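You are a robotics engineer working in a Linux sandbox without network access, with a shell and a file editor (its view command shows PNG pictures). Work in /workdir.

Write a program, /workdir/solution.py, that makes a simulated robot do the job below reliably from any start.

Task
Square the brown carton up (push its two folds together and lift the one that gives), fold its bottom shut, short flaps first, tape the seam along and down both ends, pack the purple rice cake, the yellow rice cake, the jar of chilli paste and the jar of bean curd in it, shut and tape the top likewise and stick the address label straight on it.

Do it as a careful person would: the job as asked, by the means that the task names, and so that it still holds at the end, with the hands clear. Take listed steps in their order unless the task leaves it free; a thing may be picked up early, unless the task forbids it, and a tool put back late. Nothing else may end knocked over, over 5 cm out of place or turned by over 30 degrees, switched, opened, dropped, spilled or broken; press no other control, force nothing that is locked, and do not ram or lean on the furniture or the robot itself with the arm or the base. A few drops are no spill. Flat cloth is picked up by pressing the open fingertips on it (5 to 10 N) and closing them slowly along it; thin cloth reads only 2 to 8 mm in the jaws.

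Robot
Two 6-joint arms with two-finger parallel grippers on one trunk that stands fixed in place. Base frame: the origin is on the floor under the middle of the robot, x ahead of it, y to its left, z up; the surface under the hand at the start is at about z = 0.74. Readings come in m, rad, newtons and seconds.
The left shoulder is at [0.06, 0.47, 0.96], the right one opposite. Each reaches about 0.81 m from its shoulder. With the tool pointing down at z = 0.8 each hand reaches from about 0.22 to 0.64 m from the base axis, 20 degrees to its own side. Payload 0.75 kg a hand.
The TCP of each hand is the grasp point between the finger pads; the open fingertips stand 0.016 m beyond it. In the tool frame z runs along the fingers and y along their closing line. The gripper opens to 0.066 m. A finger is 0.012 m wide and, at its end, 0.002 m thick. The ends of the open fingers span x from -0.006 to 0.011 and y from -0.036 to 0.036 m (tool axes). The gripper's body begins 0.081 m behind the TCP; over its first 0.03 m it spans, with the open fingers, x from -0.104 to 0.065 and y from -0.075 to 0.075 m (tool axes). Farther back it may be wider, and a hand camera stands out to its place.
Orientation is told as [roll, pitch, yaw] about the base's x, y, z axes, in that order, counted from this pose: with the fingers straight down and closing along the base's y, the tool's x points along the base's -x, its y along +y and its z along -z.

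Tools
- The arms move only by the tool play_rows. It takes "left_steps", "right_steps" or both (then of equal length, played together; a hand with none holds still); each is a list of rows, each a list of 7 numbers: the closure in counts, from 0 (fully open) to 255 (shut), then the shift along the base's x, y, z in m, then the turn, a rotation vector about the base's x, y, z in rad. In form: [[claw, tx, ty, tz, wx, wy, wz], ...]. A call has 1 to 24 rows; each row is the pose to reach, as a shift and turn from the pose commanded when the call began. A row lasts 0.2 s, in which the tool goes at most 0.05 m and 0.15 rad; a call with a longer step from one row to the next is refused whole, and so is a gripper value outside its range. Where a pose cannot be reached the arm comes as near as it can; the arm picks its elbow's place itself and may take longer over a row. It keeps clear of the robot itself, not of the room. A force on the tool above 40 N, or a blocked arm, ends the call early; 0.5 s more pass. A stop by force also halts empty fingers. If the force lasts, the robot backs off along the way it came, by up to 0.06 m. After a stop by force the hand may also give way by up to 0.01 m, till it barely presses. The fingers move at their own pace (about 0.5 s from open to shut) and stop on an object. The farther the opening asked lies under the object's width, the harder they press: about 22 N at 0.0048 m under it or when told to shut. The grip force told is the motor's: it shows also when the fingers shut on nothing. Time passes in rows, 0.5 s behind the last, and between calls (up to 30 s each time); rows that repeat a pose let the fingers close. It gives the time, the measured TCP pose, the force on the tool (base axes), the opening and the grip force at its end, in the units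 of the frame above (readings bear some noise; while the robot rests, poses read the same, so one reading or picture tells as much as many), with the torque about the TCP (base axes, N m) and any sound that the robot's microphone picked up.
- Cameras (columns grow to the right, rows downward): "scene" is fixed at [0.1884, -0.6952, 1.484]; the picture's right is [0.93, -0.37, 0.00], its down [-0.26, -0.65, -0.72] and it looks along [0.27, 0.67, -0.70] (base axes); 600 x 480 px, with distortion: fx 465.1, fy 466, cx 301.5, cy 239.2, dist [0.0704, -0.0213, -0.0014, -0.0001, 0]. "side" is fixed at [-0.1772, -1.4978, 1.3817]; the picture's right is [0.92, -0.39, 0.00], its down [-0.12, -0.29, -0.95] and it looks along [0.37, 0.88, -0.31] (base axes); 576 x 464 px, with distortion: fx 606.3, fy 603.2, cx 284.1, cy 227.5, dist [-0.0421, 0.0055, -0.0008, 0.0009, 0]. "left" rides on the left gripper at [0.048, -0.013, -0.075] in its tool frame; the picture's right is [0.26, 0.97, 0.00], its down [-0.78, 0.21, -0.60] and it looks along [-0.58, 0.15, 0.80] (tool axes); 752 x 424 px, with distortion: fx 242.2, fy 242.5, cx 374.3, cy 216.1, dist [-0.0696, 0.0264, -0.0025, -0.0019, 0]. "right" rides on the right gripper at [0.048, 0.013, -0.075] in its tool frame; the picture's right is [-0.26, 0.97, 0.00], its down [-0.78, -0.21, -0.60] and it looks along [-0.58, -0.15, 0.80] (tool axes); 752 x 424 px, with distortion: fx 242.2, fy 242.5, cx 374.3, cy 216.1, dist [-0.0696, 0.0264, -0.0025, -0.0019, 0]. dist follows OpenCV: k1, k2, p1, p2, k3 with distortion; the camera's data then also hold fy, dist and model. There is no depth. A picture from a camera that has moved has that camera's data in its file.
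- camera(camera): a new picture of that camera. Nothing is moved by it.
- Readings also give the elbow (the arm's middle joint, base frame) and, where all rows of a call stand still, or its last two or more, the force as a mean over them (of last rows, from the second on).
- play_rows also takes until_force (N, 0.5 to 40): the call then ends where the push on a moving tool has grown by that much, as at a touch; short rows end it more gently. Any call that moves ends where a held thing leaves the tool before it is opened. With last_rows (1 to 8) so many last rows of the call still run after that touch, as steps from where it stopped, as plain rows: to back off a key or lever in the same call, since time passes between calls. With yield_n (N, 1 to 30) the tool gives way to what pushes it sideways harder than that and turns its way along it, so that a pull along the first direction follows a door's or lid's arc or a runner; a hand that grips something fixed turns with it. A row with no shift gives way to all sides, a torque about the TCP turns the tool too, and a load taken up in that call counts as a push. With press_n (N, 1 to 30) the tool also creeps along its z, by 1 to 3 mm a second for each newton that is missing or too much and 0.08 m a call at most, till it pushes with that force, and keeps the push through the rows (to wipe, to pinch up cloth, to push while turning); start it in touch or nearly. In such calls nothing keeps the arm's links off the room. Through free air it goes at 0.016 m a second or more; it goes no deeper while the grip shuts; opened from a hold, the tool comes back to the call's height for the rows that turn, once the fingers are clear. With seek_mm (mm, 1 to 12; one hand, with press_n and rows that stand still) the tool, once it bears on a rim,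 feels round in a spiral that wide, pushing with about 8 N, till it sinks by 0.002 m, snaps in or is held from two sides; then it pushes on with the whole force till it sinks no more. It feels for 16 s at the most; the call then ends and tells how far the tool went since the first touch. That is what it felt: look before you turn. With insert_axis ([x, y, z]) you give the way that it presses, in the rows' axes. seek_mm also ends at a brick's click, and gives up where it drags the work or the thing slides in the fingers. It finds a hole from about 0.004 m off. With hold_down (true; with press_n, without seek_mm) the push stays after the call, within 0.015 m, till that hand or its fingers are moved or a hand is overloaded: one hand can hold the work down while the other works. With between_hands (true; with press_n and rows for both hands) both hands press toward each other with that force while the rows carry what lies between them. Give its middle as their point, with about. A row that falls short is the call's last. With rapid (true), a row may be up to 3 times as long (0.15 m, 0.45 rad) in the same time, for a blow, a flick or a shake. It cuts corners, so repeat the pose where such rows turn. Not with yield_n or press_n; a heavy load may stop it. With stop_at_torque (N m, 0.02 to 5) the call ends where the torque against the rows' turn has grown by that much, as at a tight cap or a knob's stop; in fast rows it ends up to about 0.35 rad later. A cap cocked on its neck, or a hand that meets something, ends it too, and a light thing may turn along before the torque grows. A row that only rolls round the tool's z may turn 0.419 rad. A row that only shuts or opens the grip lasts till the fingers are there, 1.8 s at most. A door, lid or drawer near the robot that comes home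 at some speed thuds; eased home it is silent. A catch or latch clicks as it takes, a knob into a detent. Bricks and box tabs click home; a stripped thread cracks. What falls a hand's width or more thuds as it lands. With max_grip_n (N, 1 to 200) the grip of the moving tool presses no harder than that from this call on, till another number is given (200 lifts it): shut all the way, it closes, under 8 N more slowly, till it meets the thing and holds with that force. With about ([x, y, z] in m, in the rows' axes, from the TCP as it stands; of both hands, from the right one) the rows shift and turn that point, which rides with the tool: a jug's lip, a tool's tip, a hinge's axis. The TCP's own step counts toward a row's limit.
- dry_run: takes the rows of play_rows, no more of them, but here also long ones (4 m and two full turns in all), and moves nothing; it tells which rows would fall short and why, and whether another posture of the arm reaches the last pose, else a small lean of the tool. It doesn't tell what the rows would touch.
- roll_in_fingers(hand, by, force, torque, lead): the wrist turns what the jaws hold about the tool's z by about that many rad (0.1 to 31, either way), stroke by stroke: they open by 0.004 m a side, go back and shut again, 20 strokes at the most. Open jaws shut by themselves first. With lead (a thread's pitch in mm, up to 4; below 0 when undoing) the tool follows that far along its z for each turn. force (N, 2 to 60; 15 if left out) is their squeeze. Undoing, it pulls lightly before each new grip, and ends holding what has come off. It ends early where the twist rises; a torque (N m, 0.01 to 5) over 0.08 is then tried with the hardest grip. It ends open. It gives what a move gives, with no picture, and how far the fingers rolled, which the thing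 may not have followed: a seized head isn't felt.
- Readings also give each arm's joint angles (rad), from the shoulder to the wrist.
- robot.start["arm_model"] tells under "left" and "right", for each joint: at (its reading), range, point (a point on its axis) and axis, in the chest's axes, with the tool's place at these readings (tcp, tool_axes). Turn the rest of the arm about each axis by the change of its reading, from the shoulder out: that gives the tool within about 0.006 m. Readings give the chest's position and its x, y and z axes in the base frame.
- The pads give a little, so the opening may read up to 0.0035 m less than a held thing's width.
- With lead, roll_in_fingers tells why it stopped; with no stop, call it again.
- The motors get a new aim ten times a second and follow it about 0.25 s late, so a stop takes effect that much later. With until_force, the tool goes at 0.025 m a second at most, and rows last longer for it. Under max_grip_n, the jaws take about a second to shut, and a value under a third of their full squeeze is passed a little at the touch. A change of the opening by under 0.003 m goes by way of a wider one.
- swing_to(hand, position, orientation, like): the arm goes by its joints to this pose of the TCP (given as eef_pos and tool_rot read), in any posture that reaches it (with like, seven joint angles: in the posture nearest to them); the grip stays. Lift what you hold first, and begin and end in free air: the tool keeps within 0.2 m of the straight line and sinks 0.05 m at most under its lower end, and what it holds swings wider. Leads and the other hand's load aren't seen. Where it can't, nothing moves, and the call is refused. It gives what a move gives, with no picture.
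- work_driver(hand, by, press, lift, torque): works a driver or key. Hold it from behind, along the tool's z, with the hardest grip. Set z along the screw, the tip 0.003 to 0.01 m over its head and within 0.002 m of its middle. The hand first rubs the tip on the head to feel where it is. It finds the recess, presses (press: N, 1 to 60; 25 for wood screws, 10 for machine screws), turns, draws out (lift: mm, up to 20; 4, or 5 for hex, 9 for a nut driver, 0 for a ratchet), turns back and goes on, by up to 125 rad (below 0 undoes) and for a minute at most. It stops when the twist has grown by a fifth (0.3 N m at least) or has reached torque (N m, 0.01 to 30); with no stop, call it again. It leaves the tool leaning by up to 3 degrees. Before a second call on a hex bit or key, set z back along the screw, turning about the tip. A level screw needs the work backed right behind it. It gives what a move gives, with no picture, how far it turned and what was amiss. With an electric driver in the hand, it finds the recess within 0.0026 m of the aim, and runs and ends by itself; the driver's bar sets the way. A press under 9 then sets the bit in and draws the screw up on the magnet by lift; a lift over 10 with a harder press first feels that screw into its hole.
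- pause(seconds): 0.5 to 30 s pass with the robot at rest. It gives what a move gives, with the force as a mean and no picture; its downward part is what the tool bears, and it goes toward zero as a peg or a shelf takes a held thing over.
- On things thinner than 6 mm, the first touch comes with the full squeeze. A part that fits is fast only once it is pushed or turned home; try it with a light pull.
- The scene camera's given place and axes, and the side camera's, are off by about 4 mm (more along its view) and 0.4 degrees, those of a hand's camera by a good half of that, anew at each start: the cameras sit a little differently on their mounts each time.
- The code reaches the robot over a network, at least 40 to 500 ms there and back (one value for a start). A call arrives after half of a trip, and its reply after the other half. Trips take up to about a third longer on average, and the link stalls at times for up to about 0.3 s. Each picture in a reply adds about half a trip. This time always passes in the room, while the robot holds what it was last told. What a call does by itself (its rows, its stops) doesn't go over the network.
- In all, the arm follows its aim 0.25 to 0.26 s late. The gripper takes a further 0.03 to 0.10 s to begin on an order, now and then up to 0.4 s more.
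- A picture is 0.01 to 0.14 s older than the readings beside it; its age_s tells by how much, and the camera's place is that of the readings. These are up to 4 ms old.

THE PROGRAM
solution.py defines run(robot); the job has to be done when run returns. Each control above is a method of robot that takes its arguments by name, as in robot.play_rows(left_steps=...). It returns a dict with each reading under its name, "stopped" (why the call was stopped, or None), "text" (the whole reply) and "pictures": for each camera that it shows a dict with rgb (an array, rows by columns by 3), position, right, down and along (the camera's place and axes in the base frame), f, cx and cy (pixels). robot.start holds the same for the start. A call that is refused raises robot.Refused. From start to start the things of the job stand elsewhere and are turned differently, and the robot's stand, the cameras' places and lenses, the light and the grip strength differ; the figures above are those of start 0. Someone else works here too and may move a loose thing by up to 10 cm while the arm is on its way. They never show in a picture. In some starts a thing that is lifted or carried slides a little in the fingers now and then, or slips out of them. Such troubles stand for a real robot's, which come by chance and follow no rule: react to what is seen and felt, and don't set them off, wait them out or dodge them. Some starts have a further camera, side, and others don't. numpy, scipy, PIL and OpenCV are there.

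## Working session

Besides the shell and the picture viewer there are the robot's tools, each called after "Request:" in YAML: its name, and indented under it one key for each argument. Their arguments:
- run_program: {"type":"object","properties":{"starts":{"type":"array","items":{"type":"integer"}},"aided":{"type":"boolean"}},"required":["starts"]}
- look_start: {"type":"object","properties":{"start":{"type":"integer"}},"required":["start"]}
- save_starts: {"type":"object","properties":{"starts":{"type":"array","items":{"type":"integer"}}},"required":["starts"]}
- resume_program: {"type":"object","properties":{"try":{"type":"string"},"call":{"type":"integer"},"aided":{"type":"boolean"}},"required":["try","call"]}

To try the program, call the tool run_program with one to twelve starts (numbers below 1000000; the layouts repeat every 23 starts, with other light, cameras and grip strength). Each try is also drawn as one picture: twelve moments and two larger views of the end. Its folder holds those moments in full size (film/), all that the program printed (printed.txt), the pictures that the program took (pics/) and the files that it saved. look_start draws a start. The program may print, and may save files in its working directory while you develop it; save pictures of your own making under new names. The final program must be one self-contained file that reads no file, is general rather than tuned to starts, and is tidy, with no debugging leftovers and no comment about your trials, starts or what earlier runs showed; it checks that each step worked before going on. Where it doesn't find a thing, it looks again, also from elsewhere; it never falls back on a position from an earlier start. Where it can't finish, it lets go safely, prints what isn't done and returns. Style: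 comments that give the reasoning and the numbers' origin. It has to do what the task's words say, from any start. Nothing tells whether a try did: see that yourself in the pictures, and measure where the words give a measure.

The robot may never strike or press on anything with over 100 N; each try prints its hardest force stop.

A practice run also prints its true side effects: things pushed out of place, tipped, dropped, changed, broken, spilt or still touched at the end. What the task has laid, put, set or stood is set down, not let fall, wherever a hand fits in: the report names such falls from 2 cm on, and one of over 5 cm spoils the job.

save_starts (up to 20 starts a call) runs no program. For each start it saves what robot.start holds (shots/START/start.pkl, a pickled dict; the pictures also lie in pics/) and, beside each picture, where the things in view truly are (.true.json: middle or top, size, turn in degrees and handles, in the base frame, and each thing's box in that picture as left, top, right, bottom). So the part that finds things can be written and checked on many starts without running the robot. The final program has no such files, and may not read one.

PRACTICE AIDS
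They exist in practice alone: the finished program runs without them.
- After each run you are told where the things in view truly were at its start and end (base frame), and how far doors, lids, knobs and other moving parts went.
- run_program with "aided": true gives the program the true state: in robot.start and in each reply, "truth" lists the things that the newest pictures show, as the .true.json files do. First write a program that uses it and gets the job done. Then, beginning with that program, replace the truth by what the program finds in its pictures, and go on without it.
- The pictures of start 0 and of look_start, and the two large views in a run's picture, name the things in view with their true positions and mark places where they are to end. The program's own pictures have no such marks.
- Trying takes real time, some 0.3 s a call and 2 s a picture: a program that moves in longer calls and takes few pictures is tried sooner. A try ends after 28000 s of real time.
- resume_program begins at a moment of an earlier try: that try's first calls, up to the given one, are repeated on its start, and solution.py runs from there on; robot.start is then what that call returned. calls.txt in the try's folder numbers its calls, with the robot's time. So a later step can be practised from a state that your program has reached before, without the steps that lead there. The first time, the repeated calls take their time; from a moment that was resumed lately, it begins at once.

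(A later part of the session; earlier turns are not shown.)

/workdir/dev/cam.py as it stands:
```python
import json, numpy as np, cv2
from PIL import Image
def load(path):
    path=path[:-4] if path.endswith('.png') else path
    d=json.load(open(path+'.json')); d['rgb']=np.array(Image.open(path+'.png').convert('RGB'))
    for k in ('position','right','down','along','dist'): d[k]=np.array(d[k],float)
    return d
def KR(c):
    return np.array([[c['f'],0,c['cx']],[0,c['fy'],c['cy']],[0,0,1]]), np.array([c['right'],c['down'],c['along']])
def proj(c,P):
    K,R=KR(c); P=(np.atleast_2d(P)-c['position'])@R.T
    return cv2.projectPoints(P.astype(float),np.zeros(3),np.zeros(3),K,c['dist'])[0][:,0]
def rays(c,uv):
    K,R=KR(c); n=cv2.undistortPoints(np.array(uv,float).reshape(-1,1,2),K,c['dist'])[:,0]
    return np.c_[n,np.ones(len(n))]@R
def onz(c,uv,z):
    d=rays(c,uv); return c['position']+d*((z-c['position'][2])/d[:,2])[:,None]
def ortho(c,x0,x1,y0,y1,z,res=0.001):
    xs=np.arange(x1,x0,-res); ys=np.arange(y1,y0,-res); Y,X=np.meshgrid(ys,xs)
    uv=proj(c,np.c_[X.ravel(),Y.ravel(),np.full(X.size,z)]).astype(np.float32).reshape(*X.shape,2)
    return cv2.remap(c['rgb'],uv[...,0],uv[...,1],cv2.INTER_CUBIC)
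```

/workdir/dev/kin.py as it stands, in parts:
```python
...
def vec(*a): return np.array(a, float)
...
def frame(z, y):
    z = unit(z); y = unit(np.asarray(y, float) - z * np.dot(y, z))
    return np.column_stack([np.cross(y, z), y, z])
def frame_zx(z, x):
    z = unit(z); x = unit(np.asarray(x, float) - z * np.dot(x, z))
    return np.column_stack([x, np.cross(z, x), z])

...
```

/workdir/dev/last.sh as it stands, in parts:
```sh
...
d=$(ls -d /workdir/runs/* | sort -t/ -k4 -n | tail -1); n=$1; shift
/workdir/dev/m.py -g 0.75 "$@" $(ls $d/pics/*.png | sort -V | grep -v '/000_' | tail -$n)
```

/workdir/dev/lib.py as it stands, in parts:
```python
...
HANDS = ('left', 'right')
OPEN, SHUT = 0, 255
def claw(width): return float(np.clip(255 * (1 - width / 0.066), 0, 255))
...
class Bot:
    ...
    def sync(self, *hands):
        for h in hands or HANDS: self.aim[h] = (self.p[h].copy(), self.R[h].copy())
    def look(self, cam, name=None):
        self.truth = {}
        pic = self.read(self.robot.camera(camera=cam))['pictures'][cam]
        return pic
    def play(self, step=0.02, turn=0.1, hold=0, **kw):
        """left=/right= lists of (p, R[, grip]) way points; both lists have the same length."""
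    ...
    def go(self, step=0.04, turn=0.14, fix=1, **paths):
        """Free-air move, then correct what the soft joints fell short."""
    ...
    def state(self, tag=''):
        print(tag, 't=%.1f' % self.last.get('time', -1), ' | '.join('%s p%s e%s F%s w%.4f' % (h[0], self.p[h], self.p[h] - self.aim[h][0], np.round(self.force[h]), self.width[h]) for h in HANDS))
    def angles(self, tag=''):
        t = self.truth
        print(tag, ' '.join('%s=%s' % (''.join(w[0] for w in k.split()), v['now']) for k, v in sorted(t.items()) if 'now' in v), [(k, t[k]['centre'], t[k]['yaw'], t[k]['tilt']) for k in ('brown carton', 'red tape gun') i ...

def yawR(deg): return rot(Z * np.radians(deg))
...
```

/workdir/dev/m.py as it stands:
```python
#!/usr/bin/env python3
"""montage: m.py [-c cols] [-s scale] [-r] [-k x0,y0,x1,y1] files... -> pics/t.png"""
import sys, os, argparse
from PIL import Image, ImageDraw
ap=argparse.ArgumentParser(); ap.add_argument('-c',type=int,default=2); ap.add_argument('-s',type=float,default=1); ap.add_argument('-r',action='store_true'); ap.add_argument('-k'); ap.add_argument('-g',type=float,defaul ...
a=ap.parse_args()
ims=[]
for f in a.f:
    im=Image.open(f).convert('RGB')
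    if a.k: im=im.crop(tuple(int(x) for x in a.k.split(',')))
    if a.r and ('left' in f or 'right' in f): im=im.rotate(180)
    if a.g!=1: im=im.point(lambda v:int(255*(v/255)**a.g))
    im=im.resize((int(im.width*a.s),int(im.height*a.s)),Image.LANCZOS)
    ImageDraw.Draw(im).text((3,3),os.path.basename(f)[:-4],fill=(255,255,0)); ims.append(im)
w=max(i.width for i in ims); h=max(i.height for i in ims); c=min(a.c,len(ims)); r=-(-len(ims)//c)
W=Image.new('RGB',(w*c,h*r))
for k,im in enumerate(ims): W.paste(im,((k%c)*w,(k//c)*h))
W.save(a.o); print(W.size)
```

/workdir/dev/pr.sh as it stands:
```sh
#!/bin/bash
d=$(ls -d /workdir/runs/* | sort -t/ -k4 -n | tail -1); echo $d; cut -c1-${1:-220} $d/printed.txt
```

View /workdir/pics/t.png

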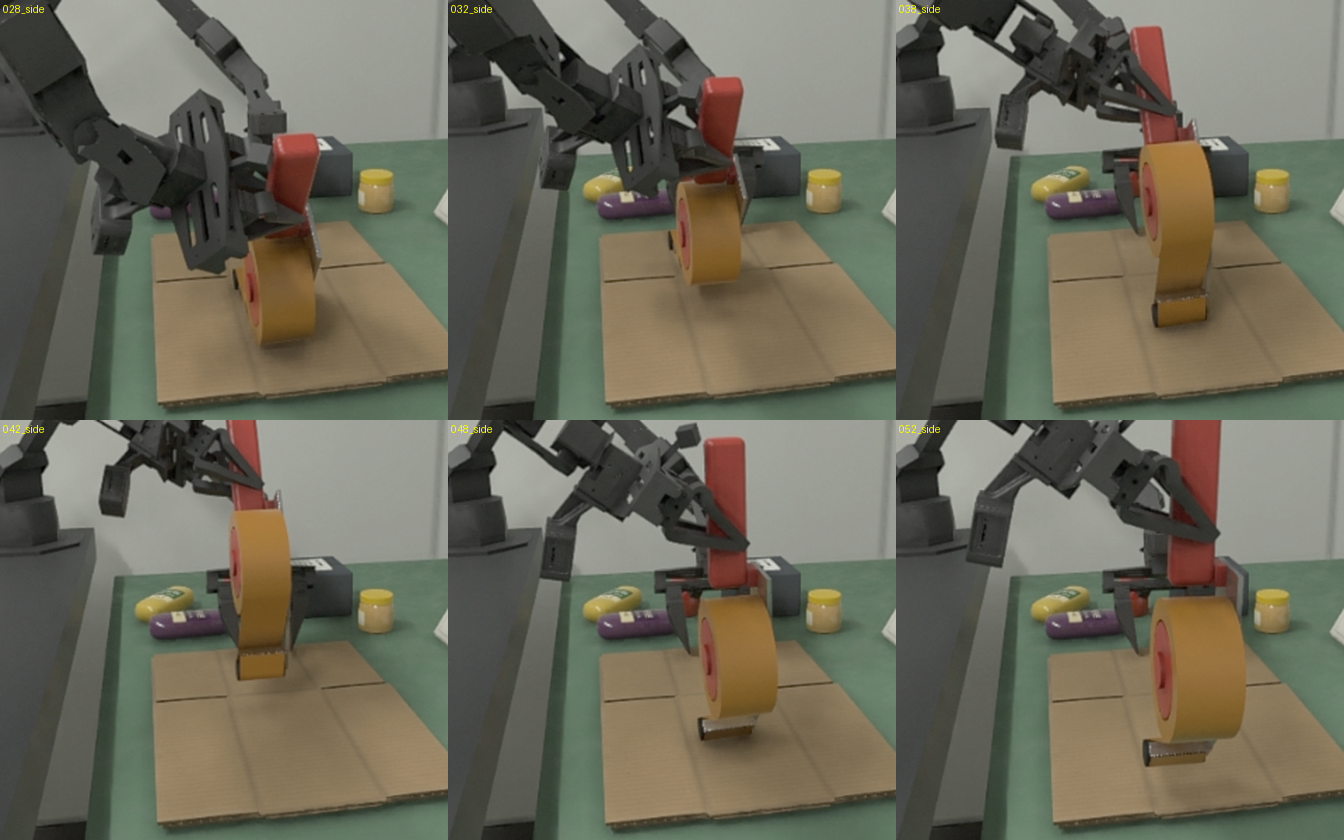

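```bash
cd /workdir
python3 - <<'EOF'
import sys; sys.path.insert(0,'/workdir/dev')
from cam import *
ims=[]
x0,x1,y0,y1=0.1,0.85,-0.7,0.5; res=0.003
for i in range(24):
    c=load(f'/workdir/shots/{i}/pics/000_scene'); im=ortho(c,x0,x1,y0,y1,0.745,res)
    c=load(f'/workdir/shots/{i}/pics/000_side'); 
    im=(255*(im/255)**.7).astype(np.uint8)
    for x in (0.2,0.4,0.6): cv2.line(im,(0,int((x1-x)/res)),(999,int((x1-x)/res)),(255,255,0))
    for y in (-0.4,-0.2,0,0.2): cv2.line(im,(int((y1-y)/res),0),(int((y1-y)/res),999),(0,255,255))
    cv2.putText(im,str(i),(4,20),0,.7,(255,0,0),2)
    ims.append(im)
Image.fromarray(np.vstack([np.hstack(ims[k:k+4]) for k in range(0,24,4)])).save('/workdir/pics/t.png')
EOF
```

```text
(no output)
```

View /workdir/pics/t.png

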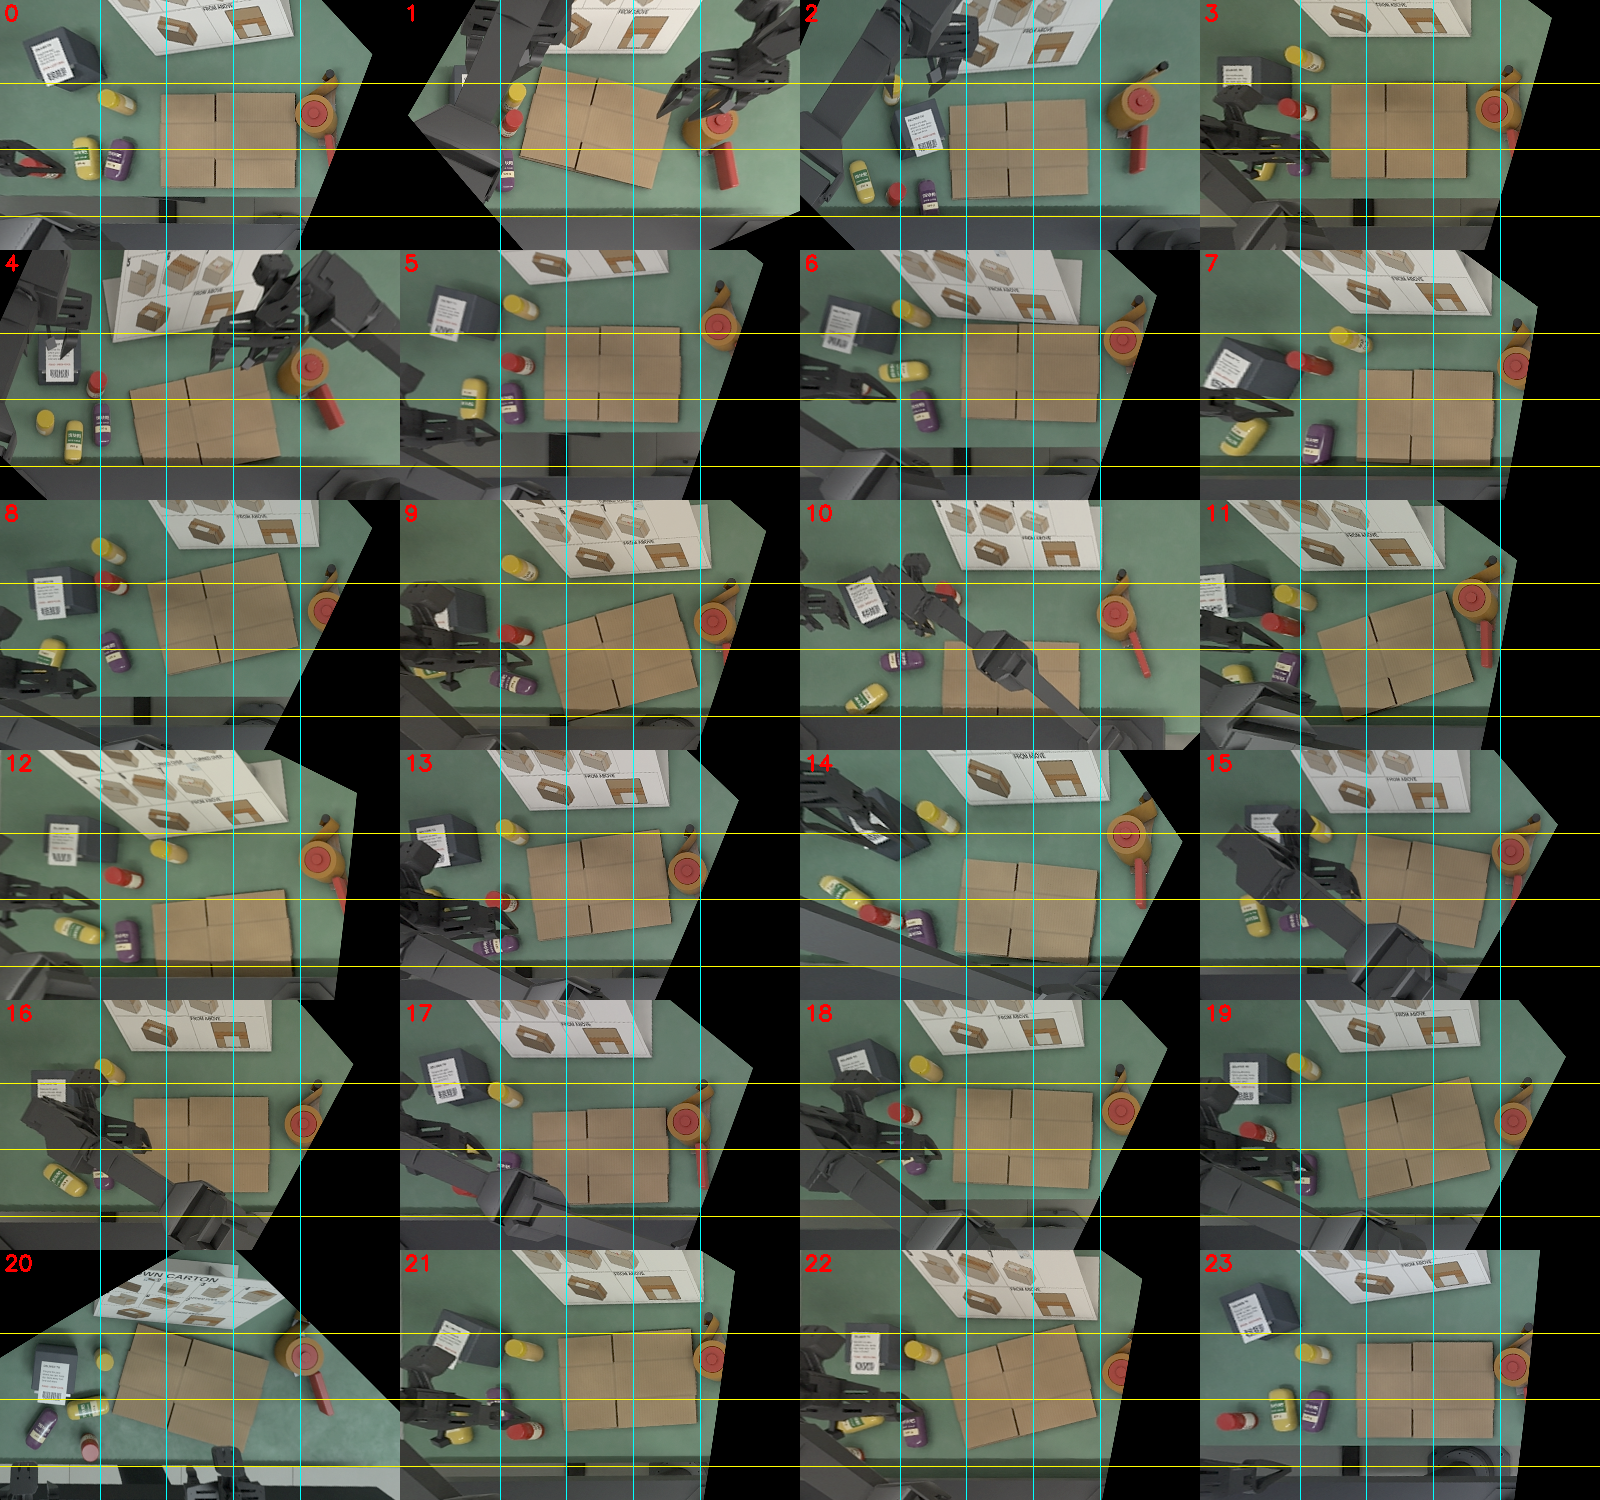

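```bash
cd /workdir
cat >> dev/lib.py <<'EOF'
def at(P, R, local):
    """tool pose that puts the tool point `local` at P"""
    return (np.asarray(P, float) - R @ np.asarray(local, float), R)
def rad(d): return np.radians(d)
def cs(d): return np.cos(np.radians(d)), np.sin(np.radians(d))
EOF
cat > dev/steps.py <<'EOF'
from lib import *
TABLE=0.74
def touch(b,h,d,dist=0.04,force=4):
    return b.play(**{h:(b.aim[h][0]+np.asarray(d)*dist,None)},step=0.004,until_force=force)
def square(b,L,u,over=120):
    v=np.cross(Z,u); Rf=L+u*0.41
    def RL(t): c,s=cs(t); return frame_zx(u*s-Z*c,-u)
    c,s=cs(20); RR=frame(-u*s-Z*c,-u)
    tl=vec(-0.006,0,0.016); tr=vec(0,-0.033,0.016)
    b.go(left=at(L-u*0.02+Z*0.12,RL(15),tl)+(claw(0.04),), right=at(Rf+u*0.012+Z*0.12,RR,tr)+(OPEN,))
    b.play(left=at(L-u*0.02+Z*0.015,RL(15),tl), right=at(Rf+u*0.012+Z*0.015,RR,tr)); b.state('low')
    for h in HANDS: touch(b,h,-Z); b.state(h)
    b.sync()
    for k in range(16):
        b.play(left=(b.aim['left'][0]+u*0.004,None), right=(b.aim['right'][0]-u*0.004,None))
        if (b.force['right']-b.force['left'])@u/2>8: break
    b.state('push')
    # fold places as felt
    L0=b.p['left']+b.R['left']@tl; R0=b.p['right']+b.R['right']@tr
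    preL=b.aim['left'][0]-b.p['left']; preR=b.aim['right'][0]-b.p['right']; print('tips',L0,R0,preL,preR)
    b.play(right=(b.aim['right'][0]+Z*0.06,None),step=0.012); b.state('lift')
    b.play(left=(b.aim['left'][0]+u*0.008+Z*0.003,None), right=(b.aim['right'][0]-u*0.010+Z*0.01,None),step=0.003); b.state('crack')
    b.look('left'); b.angles()
    def poses(th,slide,pre,lift):
        c,s=cs(th); tilt=np.interp(th,[25,85],[15,50])
        return dict(left=at(L0+u*(slide+pre)+Z*0.002,RL(tilt),tl), right=at(R0+u*(slide-0.17*(1-c)-pre)+Z*(0.17*s+lift),RR,tr))
    for th,sl,pre,lift in ((30,0.015,0.008,0.008),(45,0.04,0.005,0.006),(60,0.07,0.004,0.004),(75,0.10,0.004,0.0),(88,0.11,0.004,-0.004)):
        b.play(**poses(th,sl,pre,lift),step=0.012); b.state(th)
        if th in (45,75,88): b.look('side'); b.angles()
    touch(b,'right',-Z,0.03,5); b.state('down'); b.look('side'); b.angles()
    b.play(right=(b.aim['right'][0]-Z*0.004,None))
    b.play(left=(b.p['left']-u*0.09+Z*0.08,None),step=0.03); b.state('left away'); b.look('left'); b.angles()
    top=b.aim['right'][0]
    def arc(th): c,s=cs(th); return (top+u*0.17*(c-cs(88)[0])+Z*0.17*(s-1),None)
    b.play(right=[arc(t) for t in np.linspace(92,over,6)],step=0.012); b.state('over'); b.look('side'); b.angles()
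    b.play(right=[arc(t) for t in np.linspace(over,95,4)],step=0.012)
    b.play(right=(b.aim['right'][0]+Z*0.04+u*0.02,None)); b.look('side'); b.angles('released'); b.look('left'); b.angles()
EOF
cat > solution.py <<'EOF'
import sys; sys.path.insert(0,'/workdir/dev')
from steps import *
def run(robot):
    b=Bot(robot)
    c=b.truth['brown carton']; u=yawR(c['yaw'])@X
    square(b,vec(*c['centre'][:2],0.74)-u*0.12-X*0.015,u)
EOF
```

```text
(no output)
```

Request:
run_program:
  starts: [16]
  aided: true

```text
start 16: the program ran to its end; ended at 39 s after 36 calls; force stops 1, the hardest at 40 N; side effects: pc carton right is still touched; picture: runs/014_start16/film.png
truly, at the start (base frame, m): brown carton middle [0.41, -0.015, 0.742], turned -90.0 degrees; purple rice cake middle [0.335, 0.185, 0.758], turned -87.0 degrees; brown carton inside top [0.36, -0.015, 0.828], turned -90.0 degrees; yellow rice cake middle [0.302, 0.298, 0.758], turned -35.0 degrees; jar of chilli paste middle [0.42, 0.278, 0.769], turned 174.0 degrees; jar of bean curd middle [0.616, 0.156, 0.769], turned 180.0 degrees; address label middle [0.515, 0.285, 0.815], turned -90.0 degrees; brown carton left bottom flap middle [0.315, 0.02, 0.749], turned to 0.0 degrees (shut 90.0, open 0.0); brown carton front bottom flap middle [0.311, -0.015, 0.742], turned to 0.0 degrees (shut 90.0, open 0.0); brown carton left wall middle [0.41, 0.02, 0.749], turned to 2.0 degrees (shut 90.0, open 0.0); brown carton back bottom flap middle [0.311, -0.185, 0.752], turned to 0.0 degrees (shut 90.0, open 0.0); brown carton back wall middle [0.41, -0.185, 0.752], turned to 178.0 degrees (shut 90.0, open 0.0); brown carton left top flap middle [0.505, 0.02, 0.749], turned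 to 0.0 degrees (shut 90.0, open 0.0); brown carton front top flap middle [0.509, -0.015, 0.742], turned to 0.0 degrees (shut 90.0, open 0.0); brown carton right bottom flap middle [0.315, -0.22, 0.745], turned to -0.0 degrees (shut 90.0, open 0.0); brown carton right wall middle [0.41, -0.22, 0.745], turned to 2.0 degrees (shut 90.0, open 0.0)
truly, at the end (base frame, m): brown carton middle [0.448, -0.029, 0.801], turned -94.0 degrees; purple rice cake middle [0.335, 0.185, 0.758], turned -87.0 degrees; brown carton inside top [0.401, 0.017, 0.876], turned -94.0 degrees; yellow rice cake middle [0.302, 0.298, 0.758], turned -35.0 degrees; jar of chilli paste middle [0.42, 0.278, 0.769], turned 174.0 degrees; jar of bean curd middle [0.616, 0.156, 0.769], turned 180.0 degrees; address label middle [0.515, 0.285, 0.815], turned -90.0 degrees; brown carton right wall middle [0.437, -0.206, 0.904], turned to 2.0 degrees (shut 90.0, open 0.0); brown carton right bottom flap middle [0.342, -0.2, 0.904], turned to -0.1 degrees (shut 90.0, open 0.0); brown carton back wall middle [0.439, -0.172, 0.893], turned to 178.0 degrees (shut 90.0, open 0.0); brown carton back bottom flap middle [0.34, -0.166, 0.893], turned to 0.0 degrees (shut 90.0, open 0.0); brown carton right top flap middle [0.531, -0.212, 0.904], turned to -0.0 degrees (shut 90.0, open 0.0); brown carton left wall middle [0.45, 0.005, 0.789], turned to 2.0 degrees (shut 90.0, open 0.0); brown carton back top flap middle [0.537, -0.178, 0.893], turned to 0.0 degrees (shut 90.0, open 0.0); label feeder middle [0.541, 0.285, 0.777], turned -90.0 degrees; brown carton left top flap middle [0.545, -0.001, 0.789], turned to -0.0 degrees (shut 90.0, open 0.0)
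truly, parts that move: brown carton left bottom flap turns from 90 (shut) to 0 (open) degrees: 0 at the start, 0 to 0 on the way, 0 at the end; brown carton front bottom flap turns from 90 (shut) to 0 (open) degrees: 0 at the start, 0 to 0 on the way, 0 at the end; brown carton left wall turns from 90 (shut) to 0 (open) degrees: 2 at the start, 2 to 2.1 on the way, 2 at the end; brown carton back bottom flap turns from 90 (shut) to 0 (open) degrees: 0 at the start, 0 to 0 on the way, 0 at the end; brown carton back wall turns from 90 (shut) to 0 (open) degrees: 178 at the start, 177.9 to 178 on the way, 178 at the end; brown carton left top flap turns from 90 (shut) to 0 (open) degrees: 0 at the start, 0 to 0 on the way, -0 at the end; brown carton front top flap turns from 90 (shut) to 0 (open) degrees: 0 at the start, 0 to 0.2 on the way, 0.2 at the end; brown carton right bottom flap turns from 90 (shut) to 0 (open) degrees: -0 at the start, -0.1 to -0 on the way, -0.1 at the end
0.0 rw=2.0 [('brown carton', [0.419, -0.011, 0.759], -91.0, 8)]
30 t=21.7 l p[0.413 0.106 0.756] e[ 0.008  0.014 -0.002] F[-3. 10.  4.] w0.0395 | r p[ 0.396 -0.27   0.852] e[ 0.    -0.014 -0.009] F[-1. -7. -0.] w0.0661
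45 t=23.0 l p[0.425 0.095 0.756] e[ 0.02   0.023 -0.   ] F[-1. 15.  6.] w0.0396 | r p[ 0.398 -0.275  0.885] e[ 0.002 -0.018 -0.01 ] F[ -1. -10.   0.] w0.0661
 bbf=0.0 bw=177.9 fbf=0.0 lbf=0.0 ltf=0.0 lw=2.1 rbf=-0.0 rtf=-0.0 rw=2.1 [('brown carton', [0.432, -0.03, 0.777], -94.0, 17)]
   ! stopped 24.5 stopped in row 3 (left hand): the force on the tool passed its limit at 40 N (the readings
60 t=24.5 l p[0.43  0.077 0.755] e[0. 0. 0.] F[ 0. -1.  2.] w0.0400 | r p[ 0.405 -0.276  0.909] e[0. 0. 0.] F[-0. -0.  1.] w0.0661
75 t=26.4 l p[0.43  0.041 0.755] e[0.025 0.025 0.004] F[-3. 17. 10.] w0.0402 | r p[ 0.401 -0.26   0.925] e[ 0.005 -0.018 -0.008] F[-1. -9.  4.] w0.0661
 bbf=0.0 btf=0.0 bw=178.0 lbf=0.0 ltf=-0.0 lw=2.0 rbf=-0.0 rtf=-0.0 rw=2.0 [('brown carton', [0.441, -0.073, 0.805], -92.0, 32)]
88 t=27.7 l p[0.433 0.033 0.753] e[0.028 0.027 0.003] F[-4. 21. 11.] w0.0406 | r p[ 0.411 -0.246  0.937] e[ 0.015 -0.033  0.003] F[ -5. -20.  13.] w0.0661
 bbf=0.0 btf=0.0 bw=178.0 lbf=0.0 ltf=-0.0 lw=2.1 rbf=-0.0 rtf=-0.0 rw=2.0 [('brown carton', [0.446, -0.076, 0.813], -92.0, 37)]
   ! stopped 29.1 stopped in row 4 (right hand): the force on the tool changed by as much as was asked; the 
down t=29.1 l p[0.433 0.034 0.754] e[0.028 0.028 0.004] F[-1.  2.  2.] w0.0405 | r p[ 0.414 -0.247  0.937] e[0. 0. 0.] F[-1. -1.  0.] w0.0661
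 bbf=0.0 btf=0.0 bw=178.0 lbf=0.0 ltf=-0.0 lw=2.0 rbf=-0.0 rtf=-0.0 rw=2.0 [('brown carton', [0.447, -0.076, 0.813], -91.0, 37)]
left away t=31.6 l p[0.462 0.147 0.835] e[0.029 0.024 0.001] F[ 2. -2. -2.] w0.0401 | r p[ 0.415 -0.247  0.937] e[0.001 0.    0.004] F[0. 0. 1.] w0.0661
 bbf=0.0 btf=0.0 bw=178.0 ltf=-0.0 lw=2.0 rbf=-0.0 rtf=-0.0 rw=2.0 [('brown carton', [0.448, -0.076, 0.813], -91.0, 36)]
over t=34.5 l p[0.461 0.148 0.835] e[0.028 0.024 0.001] F[ 2. -1. -2.] w0.0401 | r p[ 0.419 -0.156  0.923] e[0.006 0.001 0.013] F[-3. -5.  9.] w0.0658
 bbf=0.0 btf=0.0 bw=178.0 ftf=0.2 lbf=0.0 ltf=-0.0 lw=2.0 rbf=-0.0 rtf=-0.0 rw=2.0 [('brown carton', [0.458, 0.021, 0.808], -93.0, 34)]
released bbf=0.0 btf=0.0 bw=178.0 ltf=-0.0 lw=2.0 rbf=-0.1 rtf=-0.0 rw=2.0 [('brown carton', [0.448, -0.029, 0.801], -94.0, 29)]
 bbf=0.0 btf=0.0 bw=178.0 ltf=-0.0 lw=2.0 rbf=-0.1 rtf=-0.0 rw=2.0 [('brown carton', [0.448, -0.029, 0.801], -94.0, 29)]
```

```bash
cd /workdir; d=$(ls -d runs/* | tail -1); dev/pr.sh 200 | head -14; dev/m.py -c 3 -s 0.8 -g 0.7 $(ls $d/pics/*side.png | tail -6); tail -1 $d/calls.txt
```

```text
/workdir/runs/014_start16
low t=5.8 l p[0.399 0.133 0.776] e[ 0.004 -0.002  0.007] F[-1. -0.  2.] w0.0398 | r p[ 0.396 -0.291  0.789] e[0.    0.001 0.007] F[-0.  0.  2.] w0.0660
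   ! stopped 7.9 stopped in row 8 (left hand): the force on the tool changed by as much as was asked; the c
left t=7.9 l p[0.398 0.134 0.756] e[0. 0. 0.] F[ 2. -1.  2.] w0.0400 | r p[ 0.395 -0.29   0.789] e[0.    0.001 0.007] F[ 0.  1. -1.] w0.0660
   ! stopped 10.2 stopped in row 8 (right hand): the force on the tool changed by as much as was asked; the 
right t=10.2 l p[0.398 0.134 0.756] e[-0.001  0.     0.   ] F[1. 1. 0.] w0.0400 | r p[ 0.396 -0.29   0.769] e[0. 0. 0.] F[1. 2. 2.] w0.0658
push t=17.2 l p[0.405 0.114 0.756] e[ 0.007  0.016 -0.   ] F[-5. 12.  6.] w0.0397 | r p[ 0.396 -0.272  0.768] e[ 0.    -0.018 -0.   ] F[ -7. -11.   9.] w0.0661
tips [0.405 0.104 0.742] [ 0.396 -0.297  0.742] [-0.007 -0.016  0.   ] [-0.     0.018  0.   ]
lift t=18.8 l p[0.406 0.113 0.756] e[0.008 0.015 0.   ] F[-3.  8.  3.] w0.0397 | r p[ 0.395 -0.268  0.82 ] e[-0.002 -0.014 -0.008] F[-1. -6. -2.] w0.0661
crack t=20.4 l p[0.408 0.112 0.756] e[ 0.011  0.022 -0.003] F[-5. 12.  3.] w0.0396 | r p[ 0.399 -0.268  0.828] e[ 0.003 -0.024 -0.011] F[ 0. -9. -1.] w0.0661
 bbf=0.0 btf=0.0 bw=178.0 lbf=0.0 ltf=0.0 lw=2.0 rbf=-0.0 rtf=-0.0 rw=2.0 [('brown carton', [0.419, -0.011, 0.759], -91.0, 8)]
30 t=21.7 l p[0.413 0.106 0.756] e[ 0.008  0.014 -0.002] F[-3. 10.  4.] w0.0395 | r p[ 0.396 -0.27   0.852] e[ 0.    -0.014 -0.009] F[-1. -7. -0.] w0.0661
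45 t=23.0 l p[0.425 0.095 0.756] e[ 0.02   0.023 -0.   ] F[-1. 15.  6.] w0.0396 | r p[ 0.398 -0.275  0.885] e[ 0.002 -0.018 -0.01 ] F[ -1. -10.   0.] w0.0661
 bbf=0.0 bw=177.9 fbf=0.0 lbf=0.0 ltf=0.0 lw=2.1 rbf=-0.0 rtf=-0.0 rw=2.1 [('brown carton', [0.432, -0.03, 0.777], -94.0, 17)]
(1380, 742)
36 38.6 s camera
```

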